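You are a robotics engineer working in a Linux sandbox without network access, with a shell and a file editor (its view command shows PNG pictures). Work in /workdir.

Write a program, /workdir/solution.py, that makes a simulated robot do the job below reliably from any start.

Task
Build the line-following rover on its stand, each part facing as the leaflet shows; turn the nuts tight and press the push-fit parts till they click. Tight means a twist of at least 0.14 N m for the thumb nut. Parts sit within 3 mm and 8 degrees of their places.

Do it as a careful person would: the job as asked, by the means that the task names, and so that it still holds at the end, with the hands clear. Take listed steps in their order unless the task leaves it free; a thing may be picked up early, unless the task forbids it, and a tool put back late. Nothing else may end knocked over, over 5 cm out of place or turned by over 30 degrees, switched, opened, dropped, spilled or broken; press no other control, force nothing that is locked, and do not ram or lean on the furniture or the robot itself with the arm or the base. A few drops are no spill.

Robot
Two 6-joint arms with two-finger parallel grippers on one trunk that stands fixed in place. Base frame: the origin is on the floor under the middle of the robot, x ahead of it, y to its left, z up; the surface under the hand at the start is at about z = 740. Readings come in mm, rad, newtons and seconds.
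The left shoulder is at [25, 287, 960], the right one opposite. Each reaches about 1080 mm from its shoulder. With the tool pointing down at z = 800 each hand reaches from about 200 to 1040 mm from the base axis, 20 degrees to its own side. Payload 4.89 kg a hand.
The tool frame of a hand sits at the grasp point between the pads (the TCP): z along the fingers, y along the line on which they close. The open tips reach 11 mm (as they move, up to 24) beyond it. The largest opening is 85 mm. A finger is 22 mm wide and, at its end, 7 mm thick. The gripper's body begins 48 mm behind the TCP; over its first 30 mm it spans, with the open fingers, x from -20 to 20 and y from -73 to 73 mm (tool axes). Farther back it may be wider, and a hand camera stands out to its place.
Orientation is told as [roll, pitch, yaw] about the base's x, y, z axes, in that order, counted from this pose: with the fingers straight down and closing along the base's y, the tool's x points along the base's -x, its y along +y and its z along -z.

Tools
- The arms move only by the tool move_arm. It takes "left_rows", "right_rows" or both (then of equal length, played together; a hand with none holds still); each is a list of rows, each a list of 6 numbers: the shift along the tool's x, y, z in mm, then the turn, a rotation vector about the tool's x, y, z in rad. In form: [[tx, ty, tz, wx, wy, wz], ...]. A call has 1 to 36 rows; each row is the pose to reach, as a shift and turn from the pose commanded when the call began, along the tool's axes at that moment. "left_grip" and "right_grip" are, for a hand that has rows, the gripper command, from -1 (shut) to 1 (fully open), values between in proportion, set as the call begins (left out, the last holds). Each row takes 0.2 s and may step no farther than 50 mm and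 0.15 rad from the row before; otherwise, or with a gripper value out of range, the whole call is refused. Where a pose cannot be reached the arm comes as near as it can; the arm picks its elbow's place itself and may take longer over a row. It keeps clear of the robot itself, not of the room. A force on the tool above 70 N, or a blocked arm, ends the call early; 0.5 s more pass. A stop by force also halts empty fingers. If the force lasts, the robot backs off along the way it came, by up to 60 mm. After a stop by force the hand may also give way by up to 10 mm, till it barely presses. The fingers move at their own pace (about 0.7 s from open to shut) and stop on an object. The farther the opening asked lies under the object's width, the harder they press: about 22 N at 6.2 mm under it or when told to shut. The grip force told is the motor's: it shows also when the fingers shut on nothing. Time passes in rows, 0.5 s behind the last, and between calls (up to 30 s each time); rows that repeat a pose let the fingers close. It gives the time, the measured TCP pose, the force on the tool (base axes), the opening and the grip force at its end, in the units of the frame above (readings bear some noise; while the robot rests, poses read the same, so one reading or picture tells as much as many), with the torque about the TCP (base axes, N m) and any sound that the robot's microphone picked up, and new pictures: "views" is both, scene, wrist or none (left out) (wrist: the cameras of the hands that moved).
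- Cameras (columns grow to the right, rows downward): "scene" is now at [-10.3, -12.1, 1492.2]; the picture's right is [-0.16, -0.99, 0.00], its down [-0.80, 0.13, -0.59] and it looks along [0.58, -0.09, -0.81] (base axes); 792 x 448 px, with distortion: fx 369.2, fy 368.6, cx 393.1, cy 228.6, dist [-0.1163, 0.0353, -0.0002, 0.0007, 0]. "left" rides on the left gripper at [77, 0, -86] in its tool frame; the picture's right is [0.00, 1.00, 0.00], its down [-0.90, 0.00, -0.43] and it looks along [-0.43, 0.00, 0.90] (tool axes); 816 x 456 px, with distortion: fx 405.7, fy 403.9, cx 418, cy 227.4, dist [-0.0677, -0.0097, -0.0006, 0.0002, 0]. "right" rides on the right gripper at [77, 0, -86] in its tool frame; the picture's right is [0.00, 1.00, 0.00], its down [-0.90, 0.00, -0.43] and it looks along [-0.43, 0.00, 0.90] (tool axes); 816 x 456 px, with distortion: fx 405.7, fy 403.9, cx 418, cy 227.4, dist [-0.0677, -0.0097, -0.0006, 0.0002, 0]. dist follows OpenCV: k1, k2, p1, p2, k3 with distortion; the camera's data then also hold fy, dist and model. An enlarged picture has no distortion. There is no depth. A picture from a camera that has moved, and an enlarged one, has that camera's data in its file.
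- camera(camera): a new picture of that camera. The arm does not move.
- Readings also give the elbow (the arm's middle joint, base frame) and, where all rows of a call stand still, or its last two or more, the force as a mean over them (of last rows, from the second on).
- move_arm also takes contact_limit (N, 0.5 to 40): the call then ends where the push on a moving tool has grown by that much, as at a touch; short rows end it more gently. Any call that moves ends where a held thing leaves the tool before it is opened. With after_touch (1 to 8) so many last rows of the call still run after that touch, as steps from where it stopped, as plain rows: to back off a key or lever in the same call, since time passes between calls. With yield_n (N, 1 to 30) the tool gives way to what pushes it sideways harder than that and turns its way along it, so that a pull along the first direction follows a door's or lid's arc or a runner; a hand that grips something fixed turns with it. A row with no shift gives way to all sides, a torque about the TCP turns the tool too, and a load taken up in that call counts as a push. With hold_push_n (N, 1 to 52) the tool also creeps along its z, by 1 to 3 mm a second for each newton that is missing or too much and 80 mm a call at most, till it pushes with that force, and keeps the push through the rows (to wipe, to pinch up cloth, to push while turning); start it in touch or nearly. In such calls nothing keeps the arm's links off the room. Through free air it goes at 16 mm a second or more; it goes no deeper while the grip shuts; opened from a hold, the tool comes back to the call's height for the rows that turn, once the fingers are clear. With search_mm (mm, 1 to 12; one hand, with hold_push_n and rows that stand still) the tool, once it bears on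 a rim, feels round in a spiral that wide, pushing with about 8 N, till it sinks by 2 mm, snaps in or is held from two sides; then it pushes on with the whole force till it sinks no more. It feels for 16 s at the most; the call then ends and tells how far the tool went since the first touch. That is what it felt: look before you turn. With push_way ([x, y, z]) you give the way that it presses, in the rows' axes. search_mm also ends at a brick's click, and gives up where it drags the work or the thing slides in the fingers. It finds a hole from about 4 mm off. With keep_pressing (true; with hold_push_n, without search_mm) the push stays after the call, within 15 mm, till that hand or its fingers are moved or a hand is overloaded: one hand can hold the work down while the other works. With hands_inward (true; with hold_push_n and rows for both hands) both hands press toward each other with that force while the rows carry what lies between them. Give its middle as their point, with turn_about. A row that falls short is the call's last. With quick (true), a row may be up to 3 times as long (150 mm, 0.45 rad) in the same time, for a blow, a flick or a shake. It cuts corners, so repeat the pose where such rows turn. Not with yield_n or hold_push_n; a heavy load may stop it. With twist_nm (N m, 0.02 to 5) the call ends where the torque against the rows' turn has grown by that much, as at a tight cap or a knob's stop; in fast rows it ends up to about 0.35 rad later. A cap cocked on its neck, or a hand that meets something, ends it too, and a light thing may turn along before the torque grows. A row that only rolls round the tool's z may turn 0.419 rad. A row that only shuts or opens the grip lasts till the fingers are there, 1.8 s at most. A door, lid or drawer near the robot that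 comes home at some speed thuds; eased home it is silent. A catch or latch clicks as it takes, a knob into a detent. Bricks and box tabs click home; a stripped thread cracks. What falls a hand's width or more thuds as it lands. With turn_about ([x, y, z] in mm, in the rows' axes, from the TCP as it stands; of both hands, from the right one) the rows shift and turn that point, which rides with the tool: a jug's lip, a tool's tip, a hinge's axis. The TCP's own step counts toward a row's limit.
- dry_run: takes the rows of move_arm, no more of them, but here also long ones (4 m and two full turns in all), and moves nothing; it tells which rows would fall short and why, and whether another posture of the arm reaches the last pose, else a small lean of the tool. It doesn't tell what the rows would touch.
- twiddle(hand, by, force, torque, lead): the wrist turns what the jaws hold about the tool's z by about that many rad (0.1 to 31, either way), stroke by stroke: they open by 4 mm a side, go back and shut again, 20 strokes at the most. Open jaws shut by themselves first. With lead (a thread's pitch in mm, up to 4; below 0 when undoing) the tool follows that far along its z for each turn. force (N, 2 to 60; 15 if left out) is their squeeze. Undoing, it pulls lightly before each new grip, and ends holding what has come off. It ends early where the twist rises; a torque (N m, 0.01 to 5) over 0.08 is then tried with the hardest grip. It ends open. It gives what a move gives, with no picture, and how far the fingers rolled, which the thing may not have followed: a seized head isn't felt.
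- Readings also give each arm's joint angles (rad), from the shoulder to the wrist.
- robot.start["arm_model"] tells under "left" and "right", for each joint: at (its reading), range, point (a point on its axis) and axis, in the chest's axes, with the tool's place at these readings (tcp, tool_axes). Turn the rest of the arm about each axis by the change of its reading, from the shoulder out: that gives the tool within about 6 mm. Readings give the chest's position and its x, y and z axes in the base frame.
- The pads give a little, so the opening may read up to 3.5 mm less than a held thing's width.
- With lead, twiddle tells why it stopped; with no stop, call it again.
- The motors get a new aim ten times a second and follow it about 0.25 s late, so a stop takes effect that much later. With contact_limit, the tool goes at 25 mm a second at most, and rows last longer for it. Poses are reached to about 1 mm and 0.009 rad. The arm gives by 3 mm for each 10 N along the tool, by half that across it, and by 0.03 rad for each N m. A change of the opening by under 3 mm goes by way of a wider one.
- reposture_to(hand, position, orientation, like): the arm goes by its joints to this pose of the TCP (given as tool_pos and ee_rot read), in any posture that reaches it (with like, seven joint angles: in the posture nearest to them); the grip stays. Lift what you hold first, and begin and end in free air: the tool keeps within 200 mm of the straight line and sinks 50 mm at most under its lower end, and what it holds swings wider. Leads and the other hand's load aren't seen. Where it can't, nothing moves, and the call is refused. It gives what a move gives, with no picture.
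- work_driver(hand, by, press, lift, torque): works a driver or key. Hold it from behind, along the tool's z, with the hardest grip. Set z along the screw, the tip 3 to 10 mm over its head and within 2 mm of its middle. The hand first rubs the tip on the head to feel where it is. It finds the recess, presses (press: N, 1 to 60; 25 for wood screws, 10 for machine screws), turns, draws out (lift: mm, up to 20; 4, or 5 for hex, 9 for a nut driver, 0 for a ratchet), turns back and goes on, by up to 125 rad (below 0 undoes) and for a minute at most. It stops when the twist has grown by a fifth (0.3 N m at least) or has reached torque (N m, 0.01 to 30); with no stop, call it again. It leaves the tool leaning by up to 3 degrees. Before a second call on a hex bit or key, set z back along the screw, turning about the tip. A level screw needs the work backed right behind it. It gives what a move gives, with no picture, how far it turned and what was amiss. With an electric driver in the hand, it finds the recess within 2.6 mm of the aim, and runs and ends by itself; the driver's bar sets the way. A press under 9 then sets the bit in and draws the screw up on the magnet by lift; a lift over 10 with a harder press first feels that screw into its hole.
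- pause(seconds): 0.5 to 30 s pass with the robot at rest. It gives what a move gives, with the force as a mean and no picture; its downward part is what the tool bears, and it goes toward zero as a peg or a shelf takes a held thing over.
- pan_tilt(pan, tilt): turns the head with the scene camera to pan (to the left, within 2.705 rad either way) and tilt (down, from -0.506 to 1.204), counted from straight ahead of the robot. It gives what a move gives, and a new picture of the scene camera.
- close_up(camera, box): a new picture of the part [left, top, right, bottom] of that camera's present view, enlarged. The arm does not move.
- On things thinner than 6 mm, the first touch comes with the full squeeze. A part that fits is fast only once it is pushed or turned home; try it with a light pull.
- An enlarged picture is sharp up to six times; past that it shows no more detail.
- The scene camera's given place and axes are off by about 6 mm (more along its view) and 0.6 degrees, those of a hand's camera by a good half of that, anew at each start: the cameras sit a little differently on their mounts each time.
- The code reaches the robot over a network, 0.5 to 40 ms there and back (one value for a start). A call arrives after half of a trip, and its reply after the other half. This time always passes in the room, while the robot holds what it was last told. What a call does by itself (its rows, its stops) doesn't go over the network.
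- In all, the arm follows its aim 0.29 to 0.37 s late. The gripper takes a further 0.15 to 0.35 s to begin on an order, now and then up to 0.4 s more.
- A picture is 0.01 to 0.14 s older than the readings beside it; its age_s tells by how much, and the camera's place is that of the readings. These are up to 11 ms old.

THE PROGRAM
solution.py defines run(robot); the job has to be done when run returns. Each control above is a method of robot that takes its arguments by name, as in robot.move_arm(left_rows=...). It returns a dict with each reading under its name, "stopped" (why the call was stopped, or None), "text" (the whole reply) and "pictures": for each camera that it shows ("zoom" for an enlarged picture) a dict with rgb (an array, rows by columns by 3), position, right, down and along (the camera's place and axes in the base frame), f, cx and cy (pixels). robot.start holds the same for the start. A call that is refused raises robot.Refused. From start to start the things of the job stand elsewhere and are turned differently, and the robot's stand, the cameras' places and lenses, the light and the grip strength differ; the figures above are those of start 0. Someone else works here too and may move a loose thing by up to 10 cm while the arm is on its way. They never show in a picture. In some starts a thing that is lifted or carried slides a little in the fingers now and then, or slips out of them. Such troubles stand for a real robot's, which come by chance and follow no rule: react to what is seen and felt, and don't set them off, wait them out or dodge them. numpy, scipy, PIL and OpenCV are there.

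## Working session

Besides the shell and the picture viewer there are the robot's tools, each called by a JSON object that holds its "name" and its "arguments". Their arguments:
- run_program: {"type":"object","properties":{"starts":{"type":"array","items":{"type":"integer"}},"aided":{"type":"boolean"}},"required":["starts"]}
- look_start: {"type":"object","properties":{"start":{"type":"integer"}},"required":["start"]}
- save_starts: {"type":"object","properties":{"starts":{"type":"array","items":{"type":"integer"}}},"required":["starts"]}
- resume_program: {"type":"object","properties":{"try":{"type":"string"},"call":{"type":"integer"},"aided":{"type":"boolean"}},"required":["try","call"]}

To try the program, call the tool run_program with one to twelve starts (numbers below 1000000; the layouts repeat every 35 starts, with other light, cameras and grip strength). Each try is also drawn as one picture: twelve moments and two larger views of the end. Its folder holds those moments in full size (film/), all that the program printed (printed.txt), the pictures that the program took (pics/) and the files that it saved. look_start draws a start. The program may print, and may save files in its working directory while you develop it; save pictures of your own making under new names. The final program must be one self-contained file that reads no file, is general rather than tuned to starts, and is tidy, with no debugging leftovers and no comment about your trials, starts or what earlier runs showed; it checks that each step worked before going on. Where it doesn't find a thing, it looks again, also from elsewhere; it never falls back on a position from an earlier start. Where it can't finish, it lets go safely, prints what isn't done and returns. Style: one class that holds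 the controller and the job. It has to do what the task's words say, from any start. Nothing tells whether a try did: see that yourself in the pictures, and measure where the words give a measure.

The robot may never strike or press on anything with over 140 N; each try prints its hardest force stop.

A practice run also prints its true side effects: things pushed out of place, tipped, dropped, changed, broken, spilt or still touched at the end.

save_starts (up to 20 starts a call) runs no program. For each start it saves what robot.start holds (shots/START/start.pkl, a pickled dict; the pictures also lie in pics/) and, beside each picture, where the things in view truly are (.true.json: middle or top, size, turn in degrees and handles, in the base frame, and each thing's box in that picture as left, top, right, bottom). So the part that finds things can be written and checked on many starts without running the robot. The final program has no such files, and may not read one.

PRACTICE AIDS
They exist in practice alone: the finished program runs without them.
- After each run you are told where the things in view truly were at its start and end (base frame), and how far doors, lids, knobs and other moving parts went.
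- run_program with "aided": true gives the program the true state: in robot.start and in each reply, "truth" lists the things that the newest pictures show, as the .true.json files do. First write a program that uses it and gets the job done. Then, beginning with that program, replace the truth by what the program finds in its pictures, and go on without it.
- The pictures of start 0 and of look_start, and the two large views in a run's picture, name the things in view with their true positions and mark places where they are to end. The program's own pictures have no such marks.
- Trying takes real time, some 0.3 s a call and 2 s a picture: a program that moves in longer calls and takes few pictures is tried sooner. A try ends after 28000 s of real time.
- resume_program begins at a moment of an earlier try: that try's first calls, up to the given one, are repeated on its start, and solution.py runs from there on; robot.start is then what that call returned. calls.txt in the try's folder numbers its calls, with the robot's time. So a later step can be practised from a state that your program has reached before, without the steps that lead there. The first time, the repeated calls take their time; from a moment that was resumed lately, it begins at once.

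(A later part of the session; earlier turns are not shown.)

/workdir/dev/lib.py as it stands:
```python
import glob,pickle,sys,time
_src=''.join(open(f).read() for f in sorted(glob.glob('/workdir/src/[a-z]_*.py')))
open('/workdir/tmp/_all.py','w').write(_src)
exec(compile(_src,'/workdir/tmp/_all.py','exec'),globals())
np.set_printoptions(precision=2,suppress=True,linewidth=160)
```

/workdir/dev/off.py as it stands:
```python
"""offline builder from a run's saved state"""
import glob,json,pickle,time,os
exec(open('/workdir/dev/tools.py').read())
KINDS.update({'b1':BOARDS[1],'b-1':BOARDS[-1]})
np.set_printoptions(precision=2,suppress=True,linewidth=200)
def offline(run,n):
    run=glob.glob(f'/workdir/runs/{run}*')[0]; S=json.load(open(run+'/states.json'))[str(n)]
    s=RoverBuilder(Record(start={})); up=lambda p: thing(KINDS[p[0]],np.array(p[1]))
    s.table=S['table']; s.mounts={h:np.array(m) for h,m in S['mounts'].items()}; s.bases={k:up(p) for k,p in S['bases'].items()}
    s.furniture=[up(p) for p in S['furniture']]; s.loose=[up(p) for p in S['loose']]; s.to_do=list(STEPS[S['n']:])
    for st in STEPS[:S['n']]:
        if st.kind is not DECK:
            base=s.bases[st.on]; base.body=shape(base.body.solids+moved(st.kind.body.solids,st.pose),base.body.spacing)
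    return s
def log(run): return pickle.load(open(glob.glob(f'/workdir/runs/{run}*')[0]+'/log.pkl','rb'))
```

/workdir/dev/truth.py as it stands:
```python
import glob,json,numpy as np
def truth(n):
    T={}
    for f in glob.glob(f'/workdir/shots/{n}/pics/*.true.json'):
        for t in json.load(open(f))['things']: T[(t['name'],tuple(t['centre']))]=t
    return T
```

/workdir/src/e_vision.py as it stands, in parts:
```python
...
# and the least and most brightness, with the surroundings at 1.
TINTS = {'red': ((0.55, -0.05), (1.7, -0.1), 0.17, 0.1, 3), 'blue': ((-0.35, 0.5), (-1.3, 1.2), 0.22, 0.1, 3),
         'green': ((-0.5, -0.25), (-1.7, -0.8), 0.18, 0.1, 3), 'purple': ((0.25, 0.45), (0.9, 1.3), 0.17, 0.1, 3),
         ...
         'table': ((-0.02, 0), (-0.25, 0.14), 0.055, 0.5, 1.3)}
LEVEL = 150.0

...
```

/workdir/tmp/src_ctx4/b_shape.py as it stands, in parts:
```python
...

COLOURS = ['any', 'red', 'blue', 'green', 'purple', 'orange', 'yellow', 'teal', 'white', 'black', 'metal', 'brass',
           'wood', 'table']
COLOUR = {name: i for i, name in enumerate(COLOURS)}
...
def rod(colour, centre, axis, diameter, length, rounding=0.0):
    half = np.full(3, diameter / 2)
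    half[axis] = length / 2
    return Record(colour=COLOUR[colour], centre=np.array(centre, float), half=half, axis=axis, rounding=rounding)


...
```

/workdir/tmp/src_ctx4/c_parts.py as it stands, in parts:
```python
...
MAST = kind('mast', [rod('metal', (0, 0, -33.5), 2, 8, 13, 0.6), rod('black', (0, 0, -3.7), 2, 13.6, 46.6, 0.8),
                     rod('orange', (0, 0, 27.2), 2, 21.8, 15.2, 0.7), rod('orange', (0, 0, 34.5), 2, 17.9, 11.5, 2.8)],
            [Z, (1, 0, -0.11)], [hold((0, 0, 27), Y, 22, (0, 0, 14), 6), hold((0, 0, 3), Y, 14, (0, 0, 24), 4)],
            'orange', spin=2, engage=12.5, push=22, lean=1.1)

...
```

```bash
cd /workdir && sed -n 380,730p src/f_job.py
```

```text
                views = self.sweep('left', slant) + self.sweep('right', slant)
                self.find_parts(part, views, apply(self.chassis, WORK_AREA[0]), np.add(WORK_AREA[1], 90))
                if self.missing(part) > 0:
                    tiles = apply(self.chassis, list(itertools.product((-80, 0, 80), (-40, 40), [0])))
                    self.loose += self.identify(part, views, tiles, 1, reach=55)

    # ------------------------------------------------------------ planning

    def hardship(self, hand, tool, opening, points, way_in=(0, 0, 0)):
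        """What it costs in room and reach to work at a tool pose that is reached from above or along `way_in`."""
        before = shifted(tool, -np.array(way_in))
        if not all(reachable(hand, p) for p in (tool, tool @ pose(-55 * Z), shifted(before, 20 * Z))):
            return np.inf
        room = clearance(hand, tool, opening, points, self.table, most=4)
        if room > 0.7 and np.any(way_in):
            room = clearance(hand, before, opening, points, self.table, most=room)
        if room < 0.7:
            return np.inf
        stance = posture(hand, tool)
        return (3 * (1 - room / 4) ** 2 + max(1 - stance.spare / 70, 0) + max(abs(stance.roll) - 2.2, 0)
                + 0.001 * np.hypot(*(tool[:2, 3] - (60, SIDE[hand] * 420))))

    def plan(self, part, things, goals, way_in=(0, 0, 0), play=4.5):
        """The best way to take a loose part from among some things and bring it to one of its goals, or None.

        `goals` gives for a grip the (cost, pose) pairs of where the part may go.
        """
        if part.kind.name not in self.grips:
            self.grips[part.kind.name] = grips(part.kind)
        places, points, options = np.array(look_alikes(part.kind, part.pose)), self.obstacles(things), []
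        for grip in self.grips[part.kind.name]:
            tools = places @ grip.tool
            costs = 1.5 * lean_of(tools) ** 2 + 2 * slope_of(tools)
            takes = [(costs[i] + more, (places[i], min(grip.width + spread, OPEN)))
                     for i in np.nonzero((lean_of(tools) < 1.1) & (slope_of(tools) < 0.55))[0]
                     for spread, more in ((13, 0), (7, 0.6), (4, 1.8))]
            ends = takes and goals(grip)
            if ends:
                least = sum(min(cost for cost, _ in pairs) for pairs in (takes, ends))
                options += [(grip.cost + least, Record(hand=hand, grip=grip, takes=takes, ends=ends, least=least))
                            for hand in SIDE]

        def extra(plan):
            hand, grip = plan.hand, plan.grip
            cost, take = cheapest(plan.takes, lambda take: self.hardship(
                hand, take[0] @ grip.tool, (grip.width, take[1]), points))
            if take is None:
                return np.inf
            plan.place, plan.opening = take
            more, plan.goal = cheapest(plan.ends, lambda goal: self.hardship(
                hand, goal @ grip.tool, (grip.width, grip.width + play), points, way_in))
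            return cost + more - plan.least

        return cheapest(options, extra, patience=60)[1]

    def plan_seating(self, part, step, things):
        """The best way to carry a part straight to its seat, or None."""
        base = self.bases[step.on].pose
        seats = base @ np.array(look_alikes(step.kind, step.pose))

        def goals(grip):
            tools = seats @ grip.tool
            outward = (unit((tools - self.chassis)[:, :3, 3] * (1, 1, 0)) * tools[:, :3, 0]).sum(1)
            costs = 3 * lean_of(tools) + 0.15 * (1 + outward)
            return [(costs[i], seats[i]) for i in np.nonzero((lean_of(tools) < step.kind.lean) & (slope_of(tools) < 0.05))[0]]

        return self.plan(part, things, goals, base[:3, :3] @ step.way * (step.kind.engage + 6))

    def free_spots(self, part, avoid):
        """Level places with room for a part and the fingers, those that both hands reach best first."""
        grid = self.relief(self.known(part), apply(self.chassis, (10, 0, 0)), (200, 400))
        tops, found = grid[..., 2].astype(np.float32), []
        for margin in (30, 15):
            across = 2 * int((size_of(part.body) + margin) / 6) + 1
            disc = cv2.getStructuringElement(cv2.MORPH_ELLIPSE, (across, across))
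            level = (cv2.dilate(tops, disc) - cv2.erode(tops, disc) < 2) & (tops < self.table + 10)
            level[:across // 2] = False
            found += [(max(np.hypot(*(p[:2] - (60, side * 420))) for side in (1, -1)) + 10 * (30 - margin), p)
                      for p in grid[level] if all(np.hypot(*(p - q)[:2]) > 90 for q in avoid)]
        kept = []
        for _, place in sorted(found, key=lambda pair: pair[0]):
            if len(kept) < 8 and all(np.linalg.norm(place - other) > 60 for other in kept):
                kept.append(place)
        return kept

    def plan_relay(self, part, things, avoid=()):
        """The best way to put a part down in a free place, as nearly upright as can be, or None."""
        stands = [pose(place + 3 * Z, turn(Z * yaw)) for place in self.free_spots(part, avoid)
                  for yaw in (0, np.pi / 2, -np.pi / 2, np.pi)]
        rests = []
        for up in part.kind.rests:
            axes = between(up, Z)
            upset, height = np.arccos(up[2]), lowest(part.body, axes)
            rests += [(6 * upset + 0.03 * height, place) for place in look_alikes(part.kind, pose(height * Z, axes), np.pi / 4)]

        def goals(grip):
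            fit = [(cost + lean_of(tool) ** 2, place) for cost, place in rests
                   if slope_of(tool := place @ grip.tool) < 0.05 and lean_of(tool) < 0.95]
            return [(cost + 0.06 * rank, stand @ place) for cost, place in sorted(fit, key=lambda pair: pair[0])[:2]
                    for rank, stand in enumerate(stands)]

        return self.plan(part, things, goals, play=10)

    # ------------------------------------------------------------ handling

    def holding(self, hand):
        return self.load is not None and abs(self.width(hand) - self.load.grip.width + 0.8) < 3

    def grasp(self, part, plan):
        """Closes the fingers on a part as planned. False if it has been moved, or if the fingers don't get it."""
        hand, grip = plan.hand, plan.grip
        self.use(hand)
        if not self.travel(hand, plan.place @ grip.tool @ pose(-55 * Z), plan.opening):
            return False
        view = self.look(hand, part.pose[:3, 3], 1.2 * size_of(part.body) + 10, self.screens(part))
        place = refine(part.body, plan.place, part.views[-2:] + [view], (1.5, 0.8))[0]
        fit = rate(part.body, place, [view], 0.6)
        if fit.share < 0.6 * FOUND and fit.amount > 30:
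            return False
        goal = nearest_alike(part.kind, place, plan.place) @ grip.tool
        down = self.move(hand, goal @ pose(-32 * Z)) and self.move(hand, goal, stride=8, contact_limit=5)
        if (down and self.home_in(hand, goal, 0.8)) or gap(self.tool(hand), goal)[0] < 2:
            self.stay(hand, 1, 0)
            held = inverse(self.tool(hand)) @ goal @ inverse(grip.tool)
            held[1, 3] = inverse(grip.tool)[1, 3]
            self.load = Record(kind=part.kind, body=part.body, grip=grip, pose=held)
            if self.holding(hand):
                self.forget(part)
                return True
            self.load = None
            self.stay(hand, 1, plan.opening)
        self.back_off(hand)
        return False

    def lift(self, hand):
        self.move(hand, shifted(self.tool(hand), 25 * Z), stride=10, contact_limit=12)

    def let_go(self, hand, play):
        """Opens the fingers a little and draws the hand back. Gives the part, now loose, where it was last felt."""
        part, width = thing(self.load.kind, self.tool(hand) @ self.load.pose), self.load.grip.width
        self.load = None
        self.loose.append(part)
        self.stay(hand, 1, min(width + play, OPEN))
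        self.back_off(hand)
        return part

    def lose(self, hand):
        """Takes note that the part has slipped out of the fingers."""
        self.last_seen, self.load = apply(self.tool(hand), self.load.pose[:3, 3]), None
        self.back_off(hand, 25)

    def put_down(self, hand, place):
        """Sets the held part down at a pose, or failing that, right below where it is."""
        goal = place @ inverse(self.load.pose)
        if self.holding(hand) and self.travel(hand, shifted(goal, 20 * Z)):
            self.move(hand, shifted(goal, -4 * Z), stride=3, contact_limit=3)
        elif self.holding(hand):
            self.move(hand, shifted(self.tool(hand), (self.table - self.tool(hand)[2, 3]) * Z), stride=5, contact_limit=3)
        if self.holding(hand):
            self.last_seen = self.let_go(hand, 10).pose[:3, 3]
        else:
            self.lose(hand)

    def put_aside(self, hand):
        """Sets the held part down in a free place, turned as it is."""
        part = thing(self.load.kind, self.tool(hand) @ self.load.pose)
        axes, points = part.pose[:3, :3], self.obstacles()
        places = [pose(spot + Z * lowest(part.body, axes), axes) for spot in self.free_spots(part, ())]
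        self.put_down(hand, min(places, default=part.pose, key=lambda place: self.hardship(
            hand, shifted(place, 3 * Z) @ inverse(self.load.pose), (self.width(hand), self.width(hand) + 10), points)))

    def aim(self, hand, step, place):
        """Finds the held part and its base in one view. Gives the tool's pose for the part's place on that base."""
        load, base = self.load, self.bases[step.on]
        view = self.look(hand, apply(self.tool(hand), load.pose[:3, 3]), max(45, 0.8 * size_of(load.body)),
                         [t for t in self.bases.values() if t is not base])
        belief = stiffness((0.6, 0.15, 0.6), (0.01, 0.03, 0.01), view.tool[:3, :3])
        fit = rate(load.body, refine(load.body, view.tool @ load.pose, [view], (2, 1.2, 0.7), belief)[0], [view])
        belief = stiffness((8, 0.15, 8), (0.01, 0.3, 0.01), view.tool[:3, :3])
        slid = rate(load.body, refine(load.body, view.tool @ load.pose, [view], (9, 5, 2.5, 1.2, 0.7), belief)[0], [view])
        if slid.total > fit.total + 0.1 * fit.amount:
            fit = slid
        load.pose = inverse(view.tool) @ nearest_alike(load.kind, fit.pose, view.tool @ load.pose)
        view.screens.append((load.body, fit.pose))
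        base.pose = refine(base.body, base.pose, [view], (3, 1.5, 0.8), stiffness((1.5, 1.5, 0.2), (0.002, 0.002, 0.015)))[0]
        return base.pose @ place @ inverse(load.pose)

    def insert(self, hand, step, goal):
        """Feels the held part into its seat, whose tool pose is `goal`. True once it is past the seat's rim."""
        part, way = step.kind, self.way(step)
        inside = part.engage - (5.5 if part is WHEEL else 2)

        def short():
            return (goal - self.tool(hand))[:3, 3] @ way

        for peck in range(10):
            aside = turn(way * 2.4 * peck) @ np.cross(way, X) * 0.45 * np.sqrt(peck)
            if short() < part.engage + 1:
                self.nudge(hand, way * (short() - part.engage - 2))
            self.home_in(hand, shifted(goal, aside - way * (part.engage + 2)), 0.35)
            self.advance(hand, way, short() - inside + 1.5, 5.5)
            if not self.holding(hand):
                return False
            if self.clicked or short() < inside:
                break
        else:
            return False
        if part is not NUT and not self.clicked:
            self.advance(hand, way, short() + (6 if part.push else 2), part.push or 8)
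        return True

    def tighten(self, hand, step):
        """Turns the held nut, which sits on its stud, until the twist says that it is tight."""
        tool, stud = self.tool(hand), self.seat_of(step)[:3, 3]
        upright = pose(np.r_[stud[:2], tool[2, 3]], between(tool[:3, 2], -Z) @ tool[:3, :3])
        if (gap(tool, upright) > np.array([1.0, 0.03])).any():
            self.stay(hand, 1, self.load.grip.width + 8)
            self.home_in(hand, upright, 0.4)
        for _ in range(6):
            self.state = self.robot.twiddle(hand=hand, by=25, lead=PITCH, torque=TIGHT)
            if 'torque asked for' in self.state['text']:
                return True
            if self.tool(hand)[2, 3] < tool[2, 3] - NUT.engage - 1:
                break
        return False

    def seat(self, hand, step, place):
        """Takes the held part to its seat, given on its base, and puts it in. True if it is then fast there."""
        part, base = step.kind, self.bases[step.on]
        for attempt in range(3):
            hover = shifted(base.pose @ place @ inverse(self.load.pose), -self.way(step) * (part.engage + 8))
            arrived = self.move(hand, hover, stride=8) if attempt else self.travel(hand, hover)
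            if not (arrived and self.holding(hand)):
                break
            if self.insert(hand, step, self.aim(hand, step, place)):
                return self.finish(hand, step)
            if not self.holding(hand):
                break
        if self.holding(hand):
            self.move(hand, shifted(self.tool(hand), -10 * self.way(step)), stride=5)
            self.put_aside(hand)
        else:
            self.lose(hand)
        return False

    def finish(self, hand, step):
        """Tightens or releases the part that has gone into its seat. True if it is fast and seen to sit there."""
        if step.kind is NUT:
            self.clicked = self.tighten(hand, step)
        part = self.let_go(hand, 10 if step.kind is NUT else 4.5)
        place = self.seat_of(step)
        self.last_seen = place[:3, 3]
        self.stay(hand, 1, OPEN)
        view = self.look(hand, place[:3, 3], 1.2 * size_of(part.body) + 15, self.bases.values())
        belief = stiffness((2, 2, 0.15), 0.05, between(Z, place[:3, 3] - view.eye))
        part.pose = refine(part.body, place, [view], (3, 1.5, 0.8), belief)[0]
        fit = rate(part.body, part.pose, [view])
        return fit.share > FOUND / 2 and self.accept(part, step)

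    def accept(self, part, step):
        """Counts a part to the rover if it sits true and has been made fast."""
        shift, angle = difference(part.kind, part.pose, self.seat_of(step))
        if shift > 2.4 or angle > 0.11 or ((step.kind.push or step.kind is NUT) and not self.clicked):
            return False
        self.forget(part)
        if step.kind is DECK:
            self.bases['deck'] = thing(DECK, pose(part.pose[:3, 3], between(part.pose[:3, 2], Z) @ part.pose[:3, :3]))
        else:
            base = self.bases[step.on]
            base.body = shape(base.body.solids + moved(part.body.solids, step.pose), base.body.spacing)
        return True

    # ------------------------------------------------------------ building

    def seat_of(self, step):
        return self.bases[step.on].pose @ step.pose

    def way(self, step):
        return self.bases[step.on].pose[:3, :3] @ step.way

    def entered(self, part, step):
        """Whether a part is in its seat at least part of the way."""
        offset, way = (self.seat_of(step) - part.pose)[:3, 3], self.way(step)
        return (np.linalg.norm(np.cross(offset, way)) < 3 and offset @ way < max(step.kind.engage - 2, 4)
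                and difference(part.kind, part.pose, self.seat_of(step))[1] < 0.2)

    def work_on(self, part, step):
        """Brings a part that has just been located nearer to being fitted. True once it is."""
        if self.entered(part, step) and self.accept(part, step):
            return True
        things = self.known(part)
        plan = self.plan_seating(part, step, things)
        if plan and self.entered(part, step):
            if not self.grasp(part, plan):
                return False
            if not self.clicked and step.kind is not NUT:
                self.advance(plan.hand, self.way(step), step.kind.engage + 4, step.kind.push + 6)
            return self.finish(plan.hand, step)
        self.clicked = False
        if plan:
            if self.grasp(part, plan):
                self.lift(plan.hand)
                return self.seat(plan.hand, step, inverse(self.bases[step.on].pose) @ plan.goal)
            return False
        plan = self.plan_relay(part, things)
        if not plan:
            raise RuntimeError(f'no hand finds a way to take the {part.kind.name}')
        if self.grasp(part, plan):
            self.lift(plan.hand)
            self.put_down(plan.hand, shifted(plan.goal, -3 * Z))
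        return False

    def do(self, step):
        """Does one step of the leaflet, starting afresh whenever something goes amiss."""
        self.last_seen, self.clicked, self.popped = None, False, False
        for _ in range(ATTEMPTS):
            near = self.seat_of(step)[:3, 3] if self.last_seen is None else self.last_seen
            choice = sorted((t for t in self.loose if t.kind is step.kind), key=lambda t: np.linalg.norm(t.pose[:3, 3] - near))
            if not choice or (self.last_seen is not None and np.linalg.norm(choice[0].pose[:3, 3] - near) > 25):
                self.hunt(step.kind, self.last_seen)
                if not any(t.kind is step.kind for t in self.loose):
                    return False
                self.last_seen = None
                continue
            part = choice[0]
            found = self.locate(part)
            self.last_seen = part.pose[:3, 3]
            if not found:
                self.forget(part)
            elif self.work_on(part, step):
                return True
        return False

    def build(self):
        try:
            self.survey()
            while self.to_do and self.do(self.to_do[0]):
                self.to_do.pop(0)
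            for hand in SIDE:
                self.park(hand)
        except RuntimeError as error:
            print('Stopped:', error)
        print('Not done: ' + ', '.join(step.kind.name for step in self.to_do) if self.to_do else 'The rover is built.')


def run(robot):
    RoverBuilder(robot).build()
```

```bash
cd /workdir && cat dev/tail_log.py dev/build.py dev/sv.py tmp/col2.py
```

```text
import pickle,time,traceback,os,json
_RESUME=None; _UNTIL=99; _SKIP=True; _LIMIT=2600; ATTEMPTS=4
np.set_printoptions(precision=2,suppress=True,linewidth=200)
_B=RoverBuilder; _LOG=[]; _T0=time.time(); _OUT=open('trace.txt','w'); _N=[0]; _CPU={}
def _say(*a): print(f'[{time.time()-_T0:4.0f}s c{_N[0]}]',*a,file=_OUT,flush=True)
def _brief(T): return f"{T[:3,3].round(1)} z{T[:3,2].round(2)} x{T[:3,0].round(2)}"
def _tw(a,b): return (twist_between(a,b)*[1,1,1,57.3,57.3,57.3]).round(2)
def _wrap(name,after=None,before=None):
    f=getattr(_B,name)
    def g(self,*a,**k):
        pre=before(self,*a,**k) if before else None
        t=time.process_time(); r=f(self,*a,**k); _CPU[name]=_CPU.get(name,0)+time.process_time()-t
        if after: after(self,r,pre,*a,**k)
        return r
    setattr(_B,name,g)
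def _extra(st): return [l for l in st['text'].split('\n') if not l.startswith(('left','right','chest','head','time'))]
_wrap('picture',lambda s,r,p,*a: setattr(s,'_pic',{**r[0],'rgb':cv2.imencode('.jpg',r[0]['rgb'],[1,97,cv2.IMWRITE_JPEG_SAMPLING_FACTOR,cv2.IMWRITE_JPEG_SAMPLING_FACTOR_444])[1]}))
def _look(s,v,p,hand,point,radius,screens=()):
    v.n=len(_LOG); _LOG.append(dict(hand=hand,tool=v.tool,width=s.width(hand),pic=s._pic,point=np.array(point),radius=radius,call=_N[0],load=s.load and (s.load.kind.name,s.load.pose.copy()),step=len(STEPS)-len(s.to_do)))
_wrap('look',_look)
_CREEP=[None]
def _d(s,hand):
    g=getattr(s,'_goal',None); return (s.tool(hand)-g)[:3,3].round(1) if g is not None else s.tool(hand)[:3,3]
def _play(s,r,p,hand,poses,opening=None,**o):
    x=[('touch' if 'as was asked' in l else l[:130]) for l in _extra(s.state)]
    if _CREEP[0] is not None:
        way=_CREEP[0][0]; _CREEP[0].append(f"{-_d(s,hand)@way:.1f}:{s.resistance(hand,way):.0f}"+''.join('!'+l.replace('heard: ','') for l in x))
    elif x: _say('   .',o,'d',_d(s,hand),'F',s.state[hand+'_wrist_force'],'w',s.width(hand),x)
def _adv0(s,hand,way,length,most): _CREEP[0]=[way]; return _d(s,hand)
def _adv(s,r,p,hand,way,length,most):
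    _say('   adv',most,p,' '.join(_CREEP[0][1:]),_d(s,hand),'F',s.state[hand+'_wrist_force'],'w',s.width(hand)); _CREEP[0]=None
_wrap('advance',_adv,_adv0)
_wrap('play',_play)
_wrap('travel',lambda s,r,p,hand,goal,*a,**k: r or _say('  TRAVEL FAILED',hand,_brief(goal),'from',_brief(s.tool(hand))))
_wrap('go_and_look',lambda s,r,p,hand,pt,*a,**k: r or _say('  NO LOOK',hand,pt))
def _surv(s,r,p):
    _say('chassis',_brief(s.chassis),[(h,_tw(HAND_CAMERA,s.mounts[h])) for h in SIDE],'missing',[x.kind.name for x in STEPS if s.missing(x.kind)>0]); s._survey=[(t.kind.name,t.pose.copy()) for t in s.known()]
_wrap('survey',_surv)
_wrap('find_parts'); _wrap('calibrate'); _wrap('find_furniture'); _wrap('sweep')
def _loc(s,r,p,part):
    vs=getattr(part,'views',[]); f=rate(part.body,part.pose,vs)
    _say(' locate',part.kind.name,r,_brief(part.pose),'moved',np.round(difference(part.kind,p,part.pose),2),'views',[v.n for v in vs],'share',round(f.share,2))
    _LOG[-1].setdefault('notes',[]).append(('locate',part.kind.name,part.pose.copy(),[v.n for v in vs],r))
_wrap('locate',_loc,lambda s,part: part.pose.copy())
_wrap('hunt',lambda s,r,p,part,near: _say(' HUNT',part.name,near,[_brief(t.pose) for t in s.loose if t.kind is part]))
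def _plan(name):
    def f(s,r,p,part,*a,**k):
        if not r: return _say(' '+name,'NONE')
        t=r.place@r.grip.tool; g=r.goal@r.grip.tool
        _say(' '+name,r.hand,'w',r.grip.width,'open',r.opening,'cost',round(r.grip.cost,1),'take z',t[:3,2].round(2),'goal',_brief(g),'spare',round(posture(r.hand,t).spare))
    return f
_wrap('plan_seating',_plan('plan')); _wrap('plan_relay',_plan('RELAY'))
_wrap('grasp',lambda s,r,p,part,plan: _say(' take' if r else ' TAKE FAILED','w',s.width(plan.hand),r and _tw(inverse(plan.grip.tool),s.load.pose),'view',len(_LOG)-1))
def _aim(s,r,p,hand,step,place):
    s._goal=r; _say(' aim held',_tw(p[0],s.load.pose),'base',_tw(p[1],s.bases[step.on].pose),'view',len(_LOG)-1)
    _LOG[-1].setdefault('notes',[]).append(('aim',s.load.kind.name,s.load.pose.copy(),s.bases[step.on].pose.copy()))
_wrap('aim',_aim,lambda s,hand,step,place:(s.load.pose.copy(),s.bases[step.on].pose.copy()))
def _ins(s,r,p,hand,step,goal): r or _say(' INSERT FAILED')
_wrap('insert',_ins)
_wrap('tighten',lambda s,r,p,hand,*a: _say(' tighten',r,_d(s,hand),_extra(s.state)))
_wrap('let_go',lambda s,r,p,*a: setattr(s,'_goal',None))
_wrap('put_down',lambda s,r,p,*a: _say(' put down',s.last_seen))
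_wrap('lose',lambda s,r,p,*a: _say(' LOST',s.last_seen))
def _acc(s,r,p,part,step):
    if not hasattr(part,'views'): _LOG[-1].setdefault('notes',[]).append(('seated',step.kind.name,s.bases[step.on].pose.copy(),part.pose.copy()))
    _say(' seated' if r else ' NOT SEATED','view',len(_LOG)-1,_tw(p,nearest_alike(part.kind,part.pose,p)),'clicked',s.clicked)
_wrap('accept',_acc,lambda s,part,step: s.seat_of(step))
_wrap('finish',lambda s,r,p,hand,step: r or _say(' FINISH FAILED view',len(_LOG)-1))
_KINDS={k.name:k for k in [RED_MOTOR,BLUE_MOTOR,WHEEL,CELL,SENSOR,SPACER,DECK,NUT,CONTROLLER,SONAR,MAST,CHASSIS,STAND,DECK_REST,LEAFLET]}
_KINDS.update({'b1':BOARDS[1],'b-1':BOARDS[-1]}); _NAME={id(k):n for n,k in _KINDS.items()}
_STATES={}
def _pack(t): return (_NAME[id(t.kind)],t.pose.tolist())
def _do(s,step):
    n=len(STEPS)-len(s.to_do); _say('==',n,step.kind.name)
    _STATES[n]=dict(lens={k:[p['f'],p['cx'],p['cy'],p['rgb'].shape] for k,p in s.robot.start['pictures'].items()},call=_N[0],n=n,table=s.table,mounts={h:m.tolist() for h,m in s.mounts.items()},bases={k:_pack(t) for k,t in s.bases.items()},furniture=[_pack(t) for t in s.furniture],loose=[_pack(t) for t in s.loose])
    json.dump(_STATES,open('states.json','w'))
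_wrap('do',None,_do)
def _restore(s,S):
    up=lambda p: thing(_KINDS[p[0]],np.array(p[1]))
    s.table=S['table']; s.mounts={h:np.array(m) for h,m in S['mounts'].items()}; s.bases={k:up(p) for k,p in S['bases'].items()}
    s.furniture=[up(p) for p in S['furniture']]; s.loose=[up(p) for p in S['loose']]; s.to_do=list(STEPS[S['n']:]); _N[0]=S['call']
    for st in STEPS[:S['n']]:
        if st.kind is not DECK:
            base=s.bases[st.on]; base.body=shape(base.body.solids+moved(st.kind.body.solids,st.pose),base.body.spacing)
    s.to_do_all=s.to_do
class _Count:
    def __init__(s,r): s._r=r
    def __getattr__(s,n):
        v=getattr(s._r,n)
        if n=='start' and _RESUME: return {**v,'pictures':{k:dict(f=f,cx=cx,cy=cy,rgb=np.zeros(sh,np.uint8)) for k,(f,cx,cy,sh) in _RESUME['lens'].items()}}
        if n in('start','Refused'): return v
        def f(*a,**k):
            _N[0]+=1; r=v(*a,**k)
            if n=='twiddle': _say('   twiddle',r[k['hand']+'_tool_pos'],_extra(r))
            return r
        return f
def _dump(b): pickle.dump(dict(log=_LOG,mounts=b.mounts,table=b.table,things=getattr(b,'_survey',[(t.kind.name,t.pose) for t in b.known()])),open('log.pkl','wb'))
def run(robot):
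    b=_B(_Count(robot))
    if _RESUME:
        _restore(b,_RESUME); b.survey=lambda: None
        if 'left_tool_pos' not in b.state: b.state=robot.pause(seconds=0.5)
    _real_do=b.do
    def _dev_do(step):
        if len(STEPS)-len(b.to_do)>=_UNTIL or time.time()-_T0>_LIMIT: return False
        try: ok=_real_do(step)
        except RuntimeError as e:
            if not _SKIP: raise
            _say('ERROR',e); ok=False
        if not ok: _say('STEP FAILED'); print('failed',len(STEPS)-len(b.to_do),step.kind.name)
        _dump(b)
        return ok or (_SKIP and step.kind is not DECK)
    b.do=_dev_do
    try: b.build()
    except Exception: traceback.print_exc(); traceback.print_exc(file=_OUT)
    _say('cpu',{k:round(v) for k,v in _CPU.items() if v>2})
    _dump(b)
    print('real',round(time.time()-_T0),'s;',{w:n for w in('FAILED','NOT SEATED','HUNT','LOST','pop','thud','RELAY') if (n:=open('trace.txt').read().count(w))})
"""build.py [log [RUN STEP [UNTIL]] | devfile ...]: writes solution.py from src plus optional dev tails"""
import glob,sys,json
src=''.join(open(f).read() for f in sorted(glob.glob('/workdir/src/[a-z]_*.py')))
a=sys.argv[1:]
if a[:1]==['log']:
    src+='\n\n'+open('/workdir/dev/tail_log.py').read()
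    if len(a)==2: src+=f'\n_UNTIL={a[1]}\n'
    if len(a)>2:
        run=glob.glob(f'/workdir/runs/{a[1]}*')[0]; S=json.load(open(run+'/states.json'))[a[2]]
        src+=f'\n_RESUME={S!r}\n'; print('resume',run.split('/')[-1],'call',S['call'])
        if len(a)>3: src+=f'_UNTIL={a[3]}\n'
else:
    for f in a: src+='\n\n'+open(f).read()
compile(src,'solution.py','exec'); open('/workdir/solution.py','w').write(src); print(src.count('\n'),'lines')
"""offline survey check against truth"""
exec(open('/workdir/dev/off.py').read()); exec(open('/workdir/dev/truth.py').read())
RUNS={0:'016_start0',2:'016_start2',**{n:f'019_start{n}' for n in range(3,11)},**{n:f'020_start{n}' for n in [1]+list(range(11,20))}}
def rundir(n): return '/workdir/runs/'+RUNS[n]
def slog(n): return pickle.load(open(rundir(n)+'/log.pkl','rb'))
def compare(n,things):
    T=[t for t in truth(n).values()]; out=[]
    for name,P in things:
        if name in('chassis','stand','board','leaflet','deck rest'): continue
        key={'red motor':'motor','blue motor':'motor','deck':'deck','thumb nut':'nut','sonar':'sonar'}.get(name,name)
        c=[t for t in T if key in t['name']]
        b=KINDS[name].body; mid=apply(P,(b.low+b.high)/2)
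        if c:
            t=min(c,key=lambda t:np.linalg.norm(mid-t['centre'])); d=np.linalg.norm(mid-t['centre'])
            if d>6: out.append(f"{name}@{mid.round()} d={d:.0f}")
    return out
def builder(n):
    """a builder with chassis and furniture found, and the sweep's views"""
    L=slog(n); s=RoverBuilder(Record(start={})); s.mounts=L['mounts']; s.table=L['table']; th=things_from(L)
    s.bases={'chassis':th[0]}; s.furniture=[t for t in th[1:] if t.kind in (LEAFLET,STAND,*BOARDS.values())]
    s.old=[t for t in th[1:] if all(t is not f for f in s.furniture)]
    return s,[view_from(e,L['mounts']) for e in L['log'][:30] if e['radius']==400]
exec(open('/workdir/dev/sv.py').read())
S=pickle.load(open('tmp/col.pkl','rb')); ims=[]
for name in COLOURS[1:]:
    rgb=S[name][:,:3]; tint=np.log((rgb[:,[0,2]]+6)/(rgb[:,1:2]+6)); br=rgb@[.33,.47,.2]/LEVEL
    ev=EVIDENCE[codes(rgb),COLOUR[name]]
    print(name,len(rgb),'ev',ev.mean().round(2),'neg',(ev<0).mean().round(2),'bright',np.percentile(br,[1,5,50,95,99]).round(2),'worst layouts',np.sort([ev[S[name][:,3]==n].mean() for n in np.unique(S[name][:,3])])[:3])
    im=np.full((400,400,3),255,np.uint8); f=lambda t:tuple(np.int32(np.round([200+t[0]*85,150-t[1]*85])))
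    for k in range(-3,4): cv2.line(im,f((k,-3)),f((k,3)),(220,220,220)); cv2.line(im,f((-3,k)),f((3,k)),(220,220,220))
    cv2.line(im,f((0,-3)),f((0,3)),(150,150,150)); cv2.line(im,f((-3,0)),f((3,0)),(150,150,150))
    H=np.zeros((400,400),np.float32); p=np.clip(np.c_[200+tint[:,0]*85,150-tint[:,1]*85].round().astype(int),0,399); np.add.at(H,(p[:,1],p[:,0]),1)
    H=cv2.GaussianBlur(H,(0,0),1); a=np.clip(np.sqrt(H/np.percentile(H[H>0.01],97)),0,1)[...,None]; im=(im*(1-a)+a*np.array([0,0,0])).astype(np.uint8)
    s,e,w,_,_=TINTS[name]; 
    cv2.line(im,f(s),f(e),(0,0,255)); cv2.circle(im,f(s),int(w*85*1.12),(0,0,255)); cv2.circle(im,f(e),int(w*85*1.12),(0,0,255)); cv2.putText(im,name,(5,20),0,.6,(0,0,0)); ims.append(im)
sheet(ims,5)
```

```bash
cd /workdir && cp -r src tmp/src_ctx5 && ls tmp/*.py | head -50; cat tmp/col.py; cat dev/off.py dev/tools.py dev/truth.py
```

```text
tmp/_all.py
tmp/a.py
tmp/c1.py
tmp/cal.py
tmp/col.py
tmp/col2.py
tmp/dry.py
tmp/fs.py
tmp/g.py
tmp/m1.py
tmp/m2.py
tmp/m3.py
tmp/m4.py
tmp/m5.py
tmp/t1.py
tmp/t10.py
tmp/t11.py
tmp/t12.py
tmp/t13.py
tmp/t14.py
tmp/t15.py
tmp/t16.py
tmp/t2.py
tmp/t3.py
tmp/t4.py
tmp/t5.py
tmp/t6.py
tmp/t7.py
tmp/t8.py
tmp/t9.py
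tmp/x1.py
tmp/x2.py
tmp/x_dry.py
exec(open('/workdir/dev/sv.py').read())
import collections
S=collections.defaultdict(list)
for n in range(20):
    if n==17: continue
    s,V=builder(n); L=slog(n); V+=[view_from(e,L['mounts']) for e in L['log'][:30] if e['radius']==200][::2]
    parts=[t for t in s.old if not (t.kind is DECK and n==15)]
    if n==6: parts.append(thing(DECK,pose([727.4,162.5,756.3],turn(Z*np.arctan2(-.99,.14)))))
    if n==10: parts.append(thing(DECK,pose([771.6,202,756.6],turn(Z*np.arctan2(-.05,-1)))))
    s.loose=parts
    for t in parts+[s.bases['chassis']]+[f for f in s.furniture if f.kind in BOARDS.values()]:
        if t.kind is DECK_REST: continue
        for v in V:
            if np.linalg.norm(v.eye-t.pose[:3,3])>480: continue
            eye=apply(inverse(t.pose),v.eye); P,C,_=surface(t.body,eye); W=apply(t.pose,P)
            base=v.screens; v.screens=base+[(o.body,o.pose) for o in s.screens(t) if o is not t and o.kind is not STAND]; ok=seen(v,W); v.screens=base
            if ok.sum()<20: continue
            E=project(v,apply(t.pose,outline(t.body,eye).points)); px=project(v,W)
            if len(E): ok&=np.linalg.norm(px[:,None]-E[None],axis=2).min(1)>2.0
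            rgb=sample(v.rgb,px[None])[0]
            for c in np.unique(C[ok]):
                k=np.nonzero(ok&(C==c))[0]; k=k[np.linspace(0,len(k)-1,min(len(k),25)).astype(int)]
                S[COLOURS[c]].append(np.c_[rgb[k],np.full(len(k),n),np.full(len(k),list(KINDS.values()).index(t.kind))])
    # table
    rng=np.random.default_rng(n); G=s.relief(s.known(),apply(s.chassis,(0,-30,0)),(180,400)); free=cv2.dilate(G[...,2].astype(np.float32),np.ones((9,9)))<s.table+1; G=G[free]
    for v in V:
        P=G[rng.choice(len(G),60)]; ok=seen(v,P)
        if ok.any(): S['table'].append(np.c_[sample(v.rgb,project(v,P[ok])[None])[0],np.full(ok.sum(),n),np.zeros(ok.sum())])
pickle.dump({k:np.concatenate(v) for k,v in S.items()},open('tmp/col.pkl','wb'))
"""offline builder from a run's saved state"""
import glob,json,pickle,time,os
exec(open('/workdir/dev/tools.py').read())
KINDS.update({'b1':BOARDS[1],'b-1':BOARDS[-1]})
np.set_printoptions(precision=2,suppress=True,linewidth=200)
def offline(run,n):
    run=glob.glob(f'/workdir/runs/{run}*')[0]; S=json.load(open(run+'/states.json'))[str(n)]
    s=RoverBuilder(Record(start={})); up=lambda p: thing(KINDS[p[0]],np.array(p[1]))
    s.table=S['table']; s.mounts={h:np.array(m) for h,m in S['mounts'].items()}; s.bases={k:up(p) for k,p in S['bases'].items()}
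    s.furniture=[up(p) for p in S['furniture']]; s.loose=[up(p) for p in S['loose']]; s.to_do=list(STEPS[S['n']:])
    for st in STEPS[:S['n']]:
        if st.kind is not DECK:
            base=s.bases[st.on]; base.body=shape(base.body.solids+moved(st.kind.body.solids,st.pose),base.body.spacing)
    return s
def log(run): return pickle.load(open(glob.glob(f'/workdir/runs/{run}*')[0]+'/log.pkl','rb'))
exec(open('/workdir/dev/lib.py').read())
def undist(pic):
    if 'dist' not in pic: return pic
    K=np.array([[pic['f'],0,pic['cx']],[0,pic['fy'],pic['cy']],[0,0,1]]); N=K.copy(); N[1,1]=K[0,0]
    return {**pic,'rgb':cv2.undistort(pic['rgb'],K,np.array(pic['dist'],float),None,N)}
def cam_of(pic):
    R=np.array([pic['right'],pic['down'],pic['along']],float).T; u,_,vt=np.linalg.svd(R); return pose(pic['position'],u@vt)
def paint(view,things,sc=1):
    im=cv2.resize(np.clip(view.rgb[:,:,::-1],0,255).astype(np.uint8),None,fx=sc,fy=sc,interpolation=cv2.INTER_CUBIC)
    for body,T in things:
        o=outline(body,apply(inverse(T),view.eye)); P=apply(T,o.points); ok=seen(view,P)
        for (u,v),cr in zip(((project(view,P)+0.5)*sc-0.5)[ok],o.crease[ok]): cv2.circle(im,(int(u*16),int(v*16)),14,(0,255,0) if cr else (255,0,255),-1,cv2.LINE_AA,4)
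    return im
def crop(view,things,centre,r,size=300):
    im=paint(view,things,2); u,v=project(view,np.array(centre,float))*2; s=r*2*view.focal/np.linalg.norm(view.eye-centre)
    return cv2.warpAffine(im,np.array([[size/2/s,0,size/2-u*size/2/s],[0,size/2/s,size/2-v*size/2/s]]),(size,size),flags=cv2.INTER_AREA)
def sheet(ims,cols,out='/workdir/tmp/m.png'):
    ims=list(ims); H=max(i.shape[0] for i in ims); W=max(i.shape[1] for i in ims)
    ims=[cv2.copyMakeBorder(i,0,H-i.shape[0],0,W-i.shape[1],0) for i in ims]
    while len(ims)%cols: ims.append(np.zeros_like(ims[0]))
    cv2.imwrite(out,np.vstack([np.hstack(ims[i:i+cols]) for i in range(0,len(ims),cols)]))
def brief(T): return f"{T[:3,3].round(1)} z{T[:3,2].round(2)} x{T[:3,0].round(2)}"
def crop(view,things,centre,r,size=300):
    u,v=project(view,np.array(centre,float)); s=r*view.focal/np.linalg.norm(view.eye-centre); k=size/2/s
    im=cv2.warpAffine(np.clip(view.rgb[:,:,::-1],0,255).astype(np.uint8),np.array([[k,0,size/2-u*k],[0,k,size/2-v*k]]),(size,size),flags=cv2.INTER_CUBIC)
    for body,T in things:
        o=outline(body,apply(inverse(T),view.eye)); P=apply(T,o.points); ok=seen(view,P)
        for (a,b),cr in zip(((project(view,P)-(u,v))*k+size/2)[ok],o.crease[ok]): cv2.circle(im,(int(a*16),int(b*16)),16,(0,255,0) if cr else (255,0,255),-1,cv2.LINE_AA,4)
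    return im
KINDS={k.name:k for k in [RED_MOTOR,BLUE_MOTOR,WHEEL,CELL,SENSOR,SPACER,DECK,NUT,CONTROLLER,SONAR,MAST,CHASSIS,STAND,DECK_REST,LEAFLET]}
def view_from(e,mounts=None):
    if e['pic']['rgb'].ndim<3: e={**e,'pic':{**e['pic'],'rgb':cv2.imdecode(e['pic']['rgb'],1)}}
    m=HAND_CAMERA if mounts is None else mounts[e['hand']]
    v=make_view(e['pic'],e['tool']@m,[(shape(fingers(e['width']),50),e['tool'])]); v.tool=e['tool']; v.hand=e['hand']; return v
def things_from(D):
    return [thing(KINDS.get(n) or BOARDS[1 if T[1,3]>D['things'][0][1][1,3] else -1],T) for n,T in D['things']]
import glob,json,numpy as np
def truth(n):
    T={}
    for f in glob.glob(f'/workdir/shots/{n}/pics/*.true.json'):
        for t in json.load(open(f))['things']: T[(t['name'],tuple(t['centre']))]=t
    return T
```

```bash
cd /workdir && python - <<'E'
import re
p='src/e_vision.py'; s=open(p).read()
a=s.index("TINTS = {"); b=s.index("LEVEL = 150.0")
s=s[:a]+'''TINTS = {'red': ((0.45, -0.03), (1.6, -0.25), 0.19, 0.1, 3),
         'blue': ((-0.2, 0.36), (-1.2, 1.2), 0.19, 0.1, 3),
         'green': ((-0.42, -0.25), (-1.6, -0.75), 0.18, 0.1, 3),
         'purple': ((0.15, 0.33), (0.8, 1.3), 0.16, 0.1, 3),
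         'orange': ((0.44, -0.3), (0.75, -1.0), 0.13, 0.25, 3),
         'amber': ((0.44, -0.7), (0.55, -2.3), 0.17, 0.2, 3),
         'yellow': ((0.16, -0.8), (0.28, -2.8), 0.15, 0.15, 3),
         'teal': ((-0.17, 0.05), (-0.7, 0.2), 0.1, 0.1, 0.72),
         'white': ((-0.05, 0.03), (0.14, -0.22), 0.09, 0.55, 3),
         'black': ((-0.05, 0.02), (0.12, -0.2), 0.2, 0, 0.52),
         'metal': ((-0.15, 0.1), (0.2, -0.35), 0.1, 0.2, 3),
         'brass': ((0, -0.2), (0.25, -0.9), 0.15, 0.2, 3),
         'wood': ((0.14, -0.26), (0.36, -0.62), 0.06, 0.4, 1.6),
         'table': ((-0.02, 0), (-0.25, 0.14), 0.055, 0.5, 1.3)}
'''+s[b:]
open(p,'w').write(s)
p='src/b_shape.py'; s=open(p).read()
s=s.replace("""COLOURS = ['any', 'red', 'blue', 'green', 'purple', 'orange', 'yellow', 'teal', 'white', 'black', 'metal', 'brass',
           'wood', 'table']""","""COLOURS = ['any', 'red', 'blue', 'green', 'purple', 'orange', 'amber', 'yellow', 'teal', 'white', 'black', 'metal',
           'brass', 'wood', 'table']""")
open(p,'w').write(s)
p='src/c_parts.py'; s=open(p).read()
s=s.replace("rod('orange', (0, 0, 27.2), 2, 21.8, 15.2, 0.7), rod('orange', (0, 0, 34.5)","rod('amber', (0, 0, 27.2), 2, 21.8, 15.2, 0.7), rod('amber', (0, 0, 34.5)")
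s=s.replace("            'orange', spin=2, engage=12.5","            'amber', spin=2, engage=12.5")
open(p,'w').write(s)
E
time python tmp/col.py && python tmp/col2.py
```

```text
red 13822 ev 0.83 neg 0.08 bright [0.23 0.29 0.64 0.89 1.13] worst layouts [0.73 0.73 0.75]
blue 11370 ev 0.83 neg 0.03 bright [0.21 0.27 0.57 1.   1.15] worst layouts [0.74 0.74 0.77]
green 7820 ev 0.73 neg 0.13 bright [0.2  0.26 0.63 0.93 1.06] worst layouts [0.31 0.46 0.59]
purple 7660 ev 0.87 neg 0.03 bright [0.22 0.31 0.57 0.83 1.01] worst layouts [0.71 0.81 0.83]
orange 4537 ev 0.94 neg 0.01 bright [0.38 0.63 0.87 0.99 1.07] worst layouts [0.79 0.85 0.89]
amber 3781 ev 0.75 neg 0.12 bright [0.47 0.54 0.76 1.19 1.43] worst layouts [0.51 0.58 0.66]
yellow 10354 ev 0.72 neg 0.09 bright [0.2  0.26 0.48 0.71 0.83] worst layouts [0.51 0.63 0.65]
teal 4166 ev 0.51 neg 0.16 bright [0.16 0.21 0.42 0.72 0.86] worst layouts [0.29 0.37 0.38]
white 24494 ev 0.48 neg 0.13 bright [0.45 0.54 1.05 1.66 1.82] worst layouts [0.34 0.36 0.38]
black 28240 ev 0.6 neg 0.19 bright [0.05 0.11 0.27 0.62 0.92] worst layouts [0.5  0.51 0.51]
metal 20193 ev 0.33 neg 0.32 bright [0.38 0.48 0.95 1.73 1.92] worst layouts [0.25 0.28 0.29]
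brass 17805 ev 0.7 neg 0.08 bright [0.31 0.41 0.66 1.69 2.01] worst layouts [0.59 0.62 0.64]
wood 12818 ev 0.86 neg 0.04 bright [0.35 0.59 1.01 1.22 1.3 ] worst layouts [0.76 0.79 0.82]
table 11783 ev 0.91 neg 0.03 bright [0.38 0.78 1.05 1.19 1.27] worst layouts [0.83 0.88 0.88]
real	3m32.406s
user	2m52.932s
sys	0m3.250s
```

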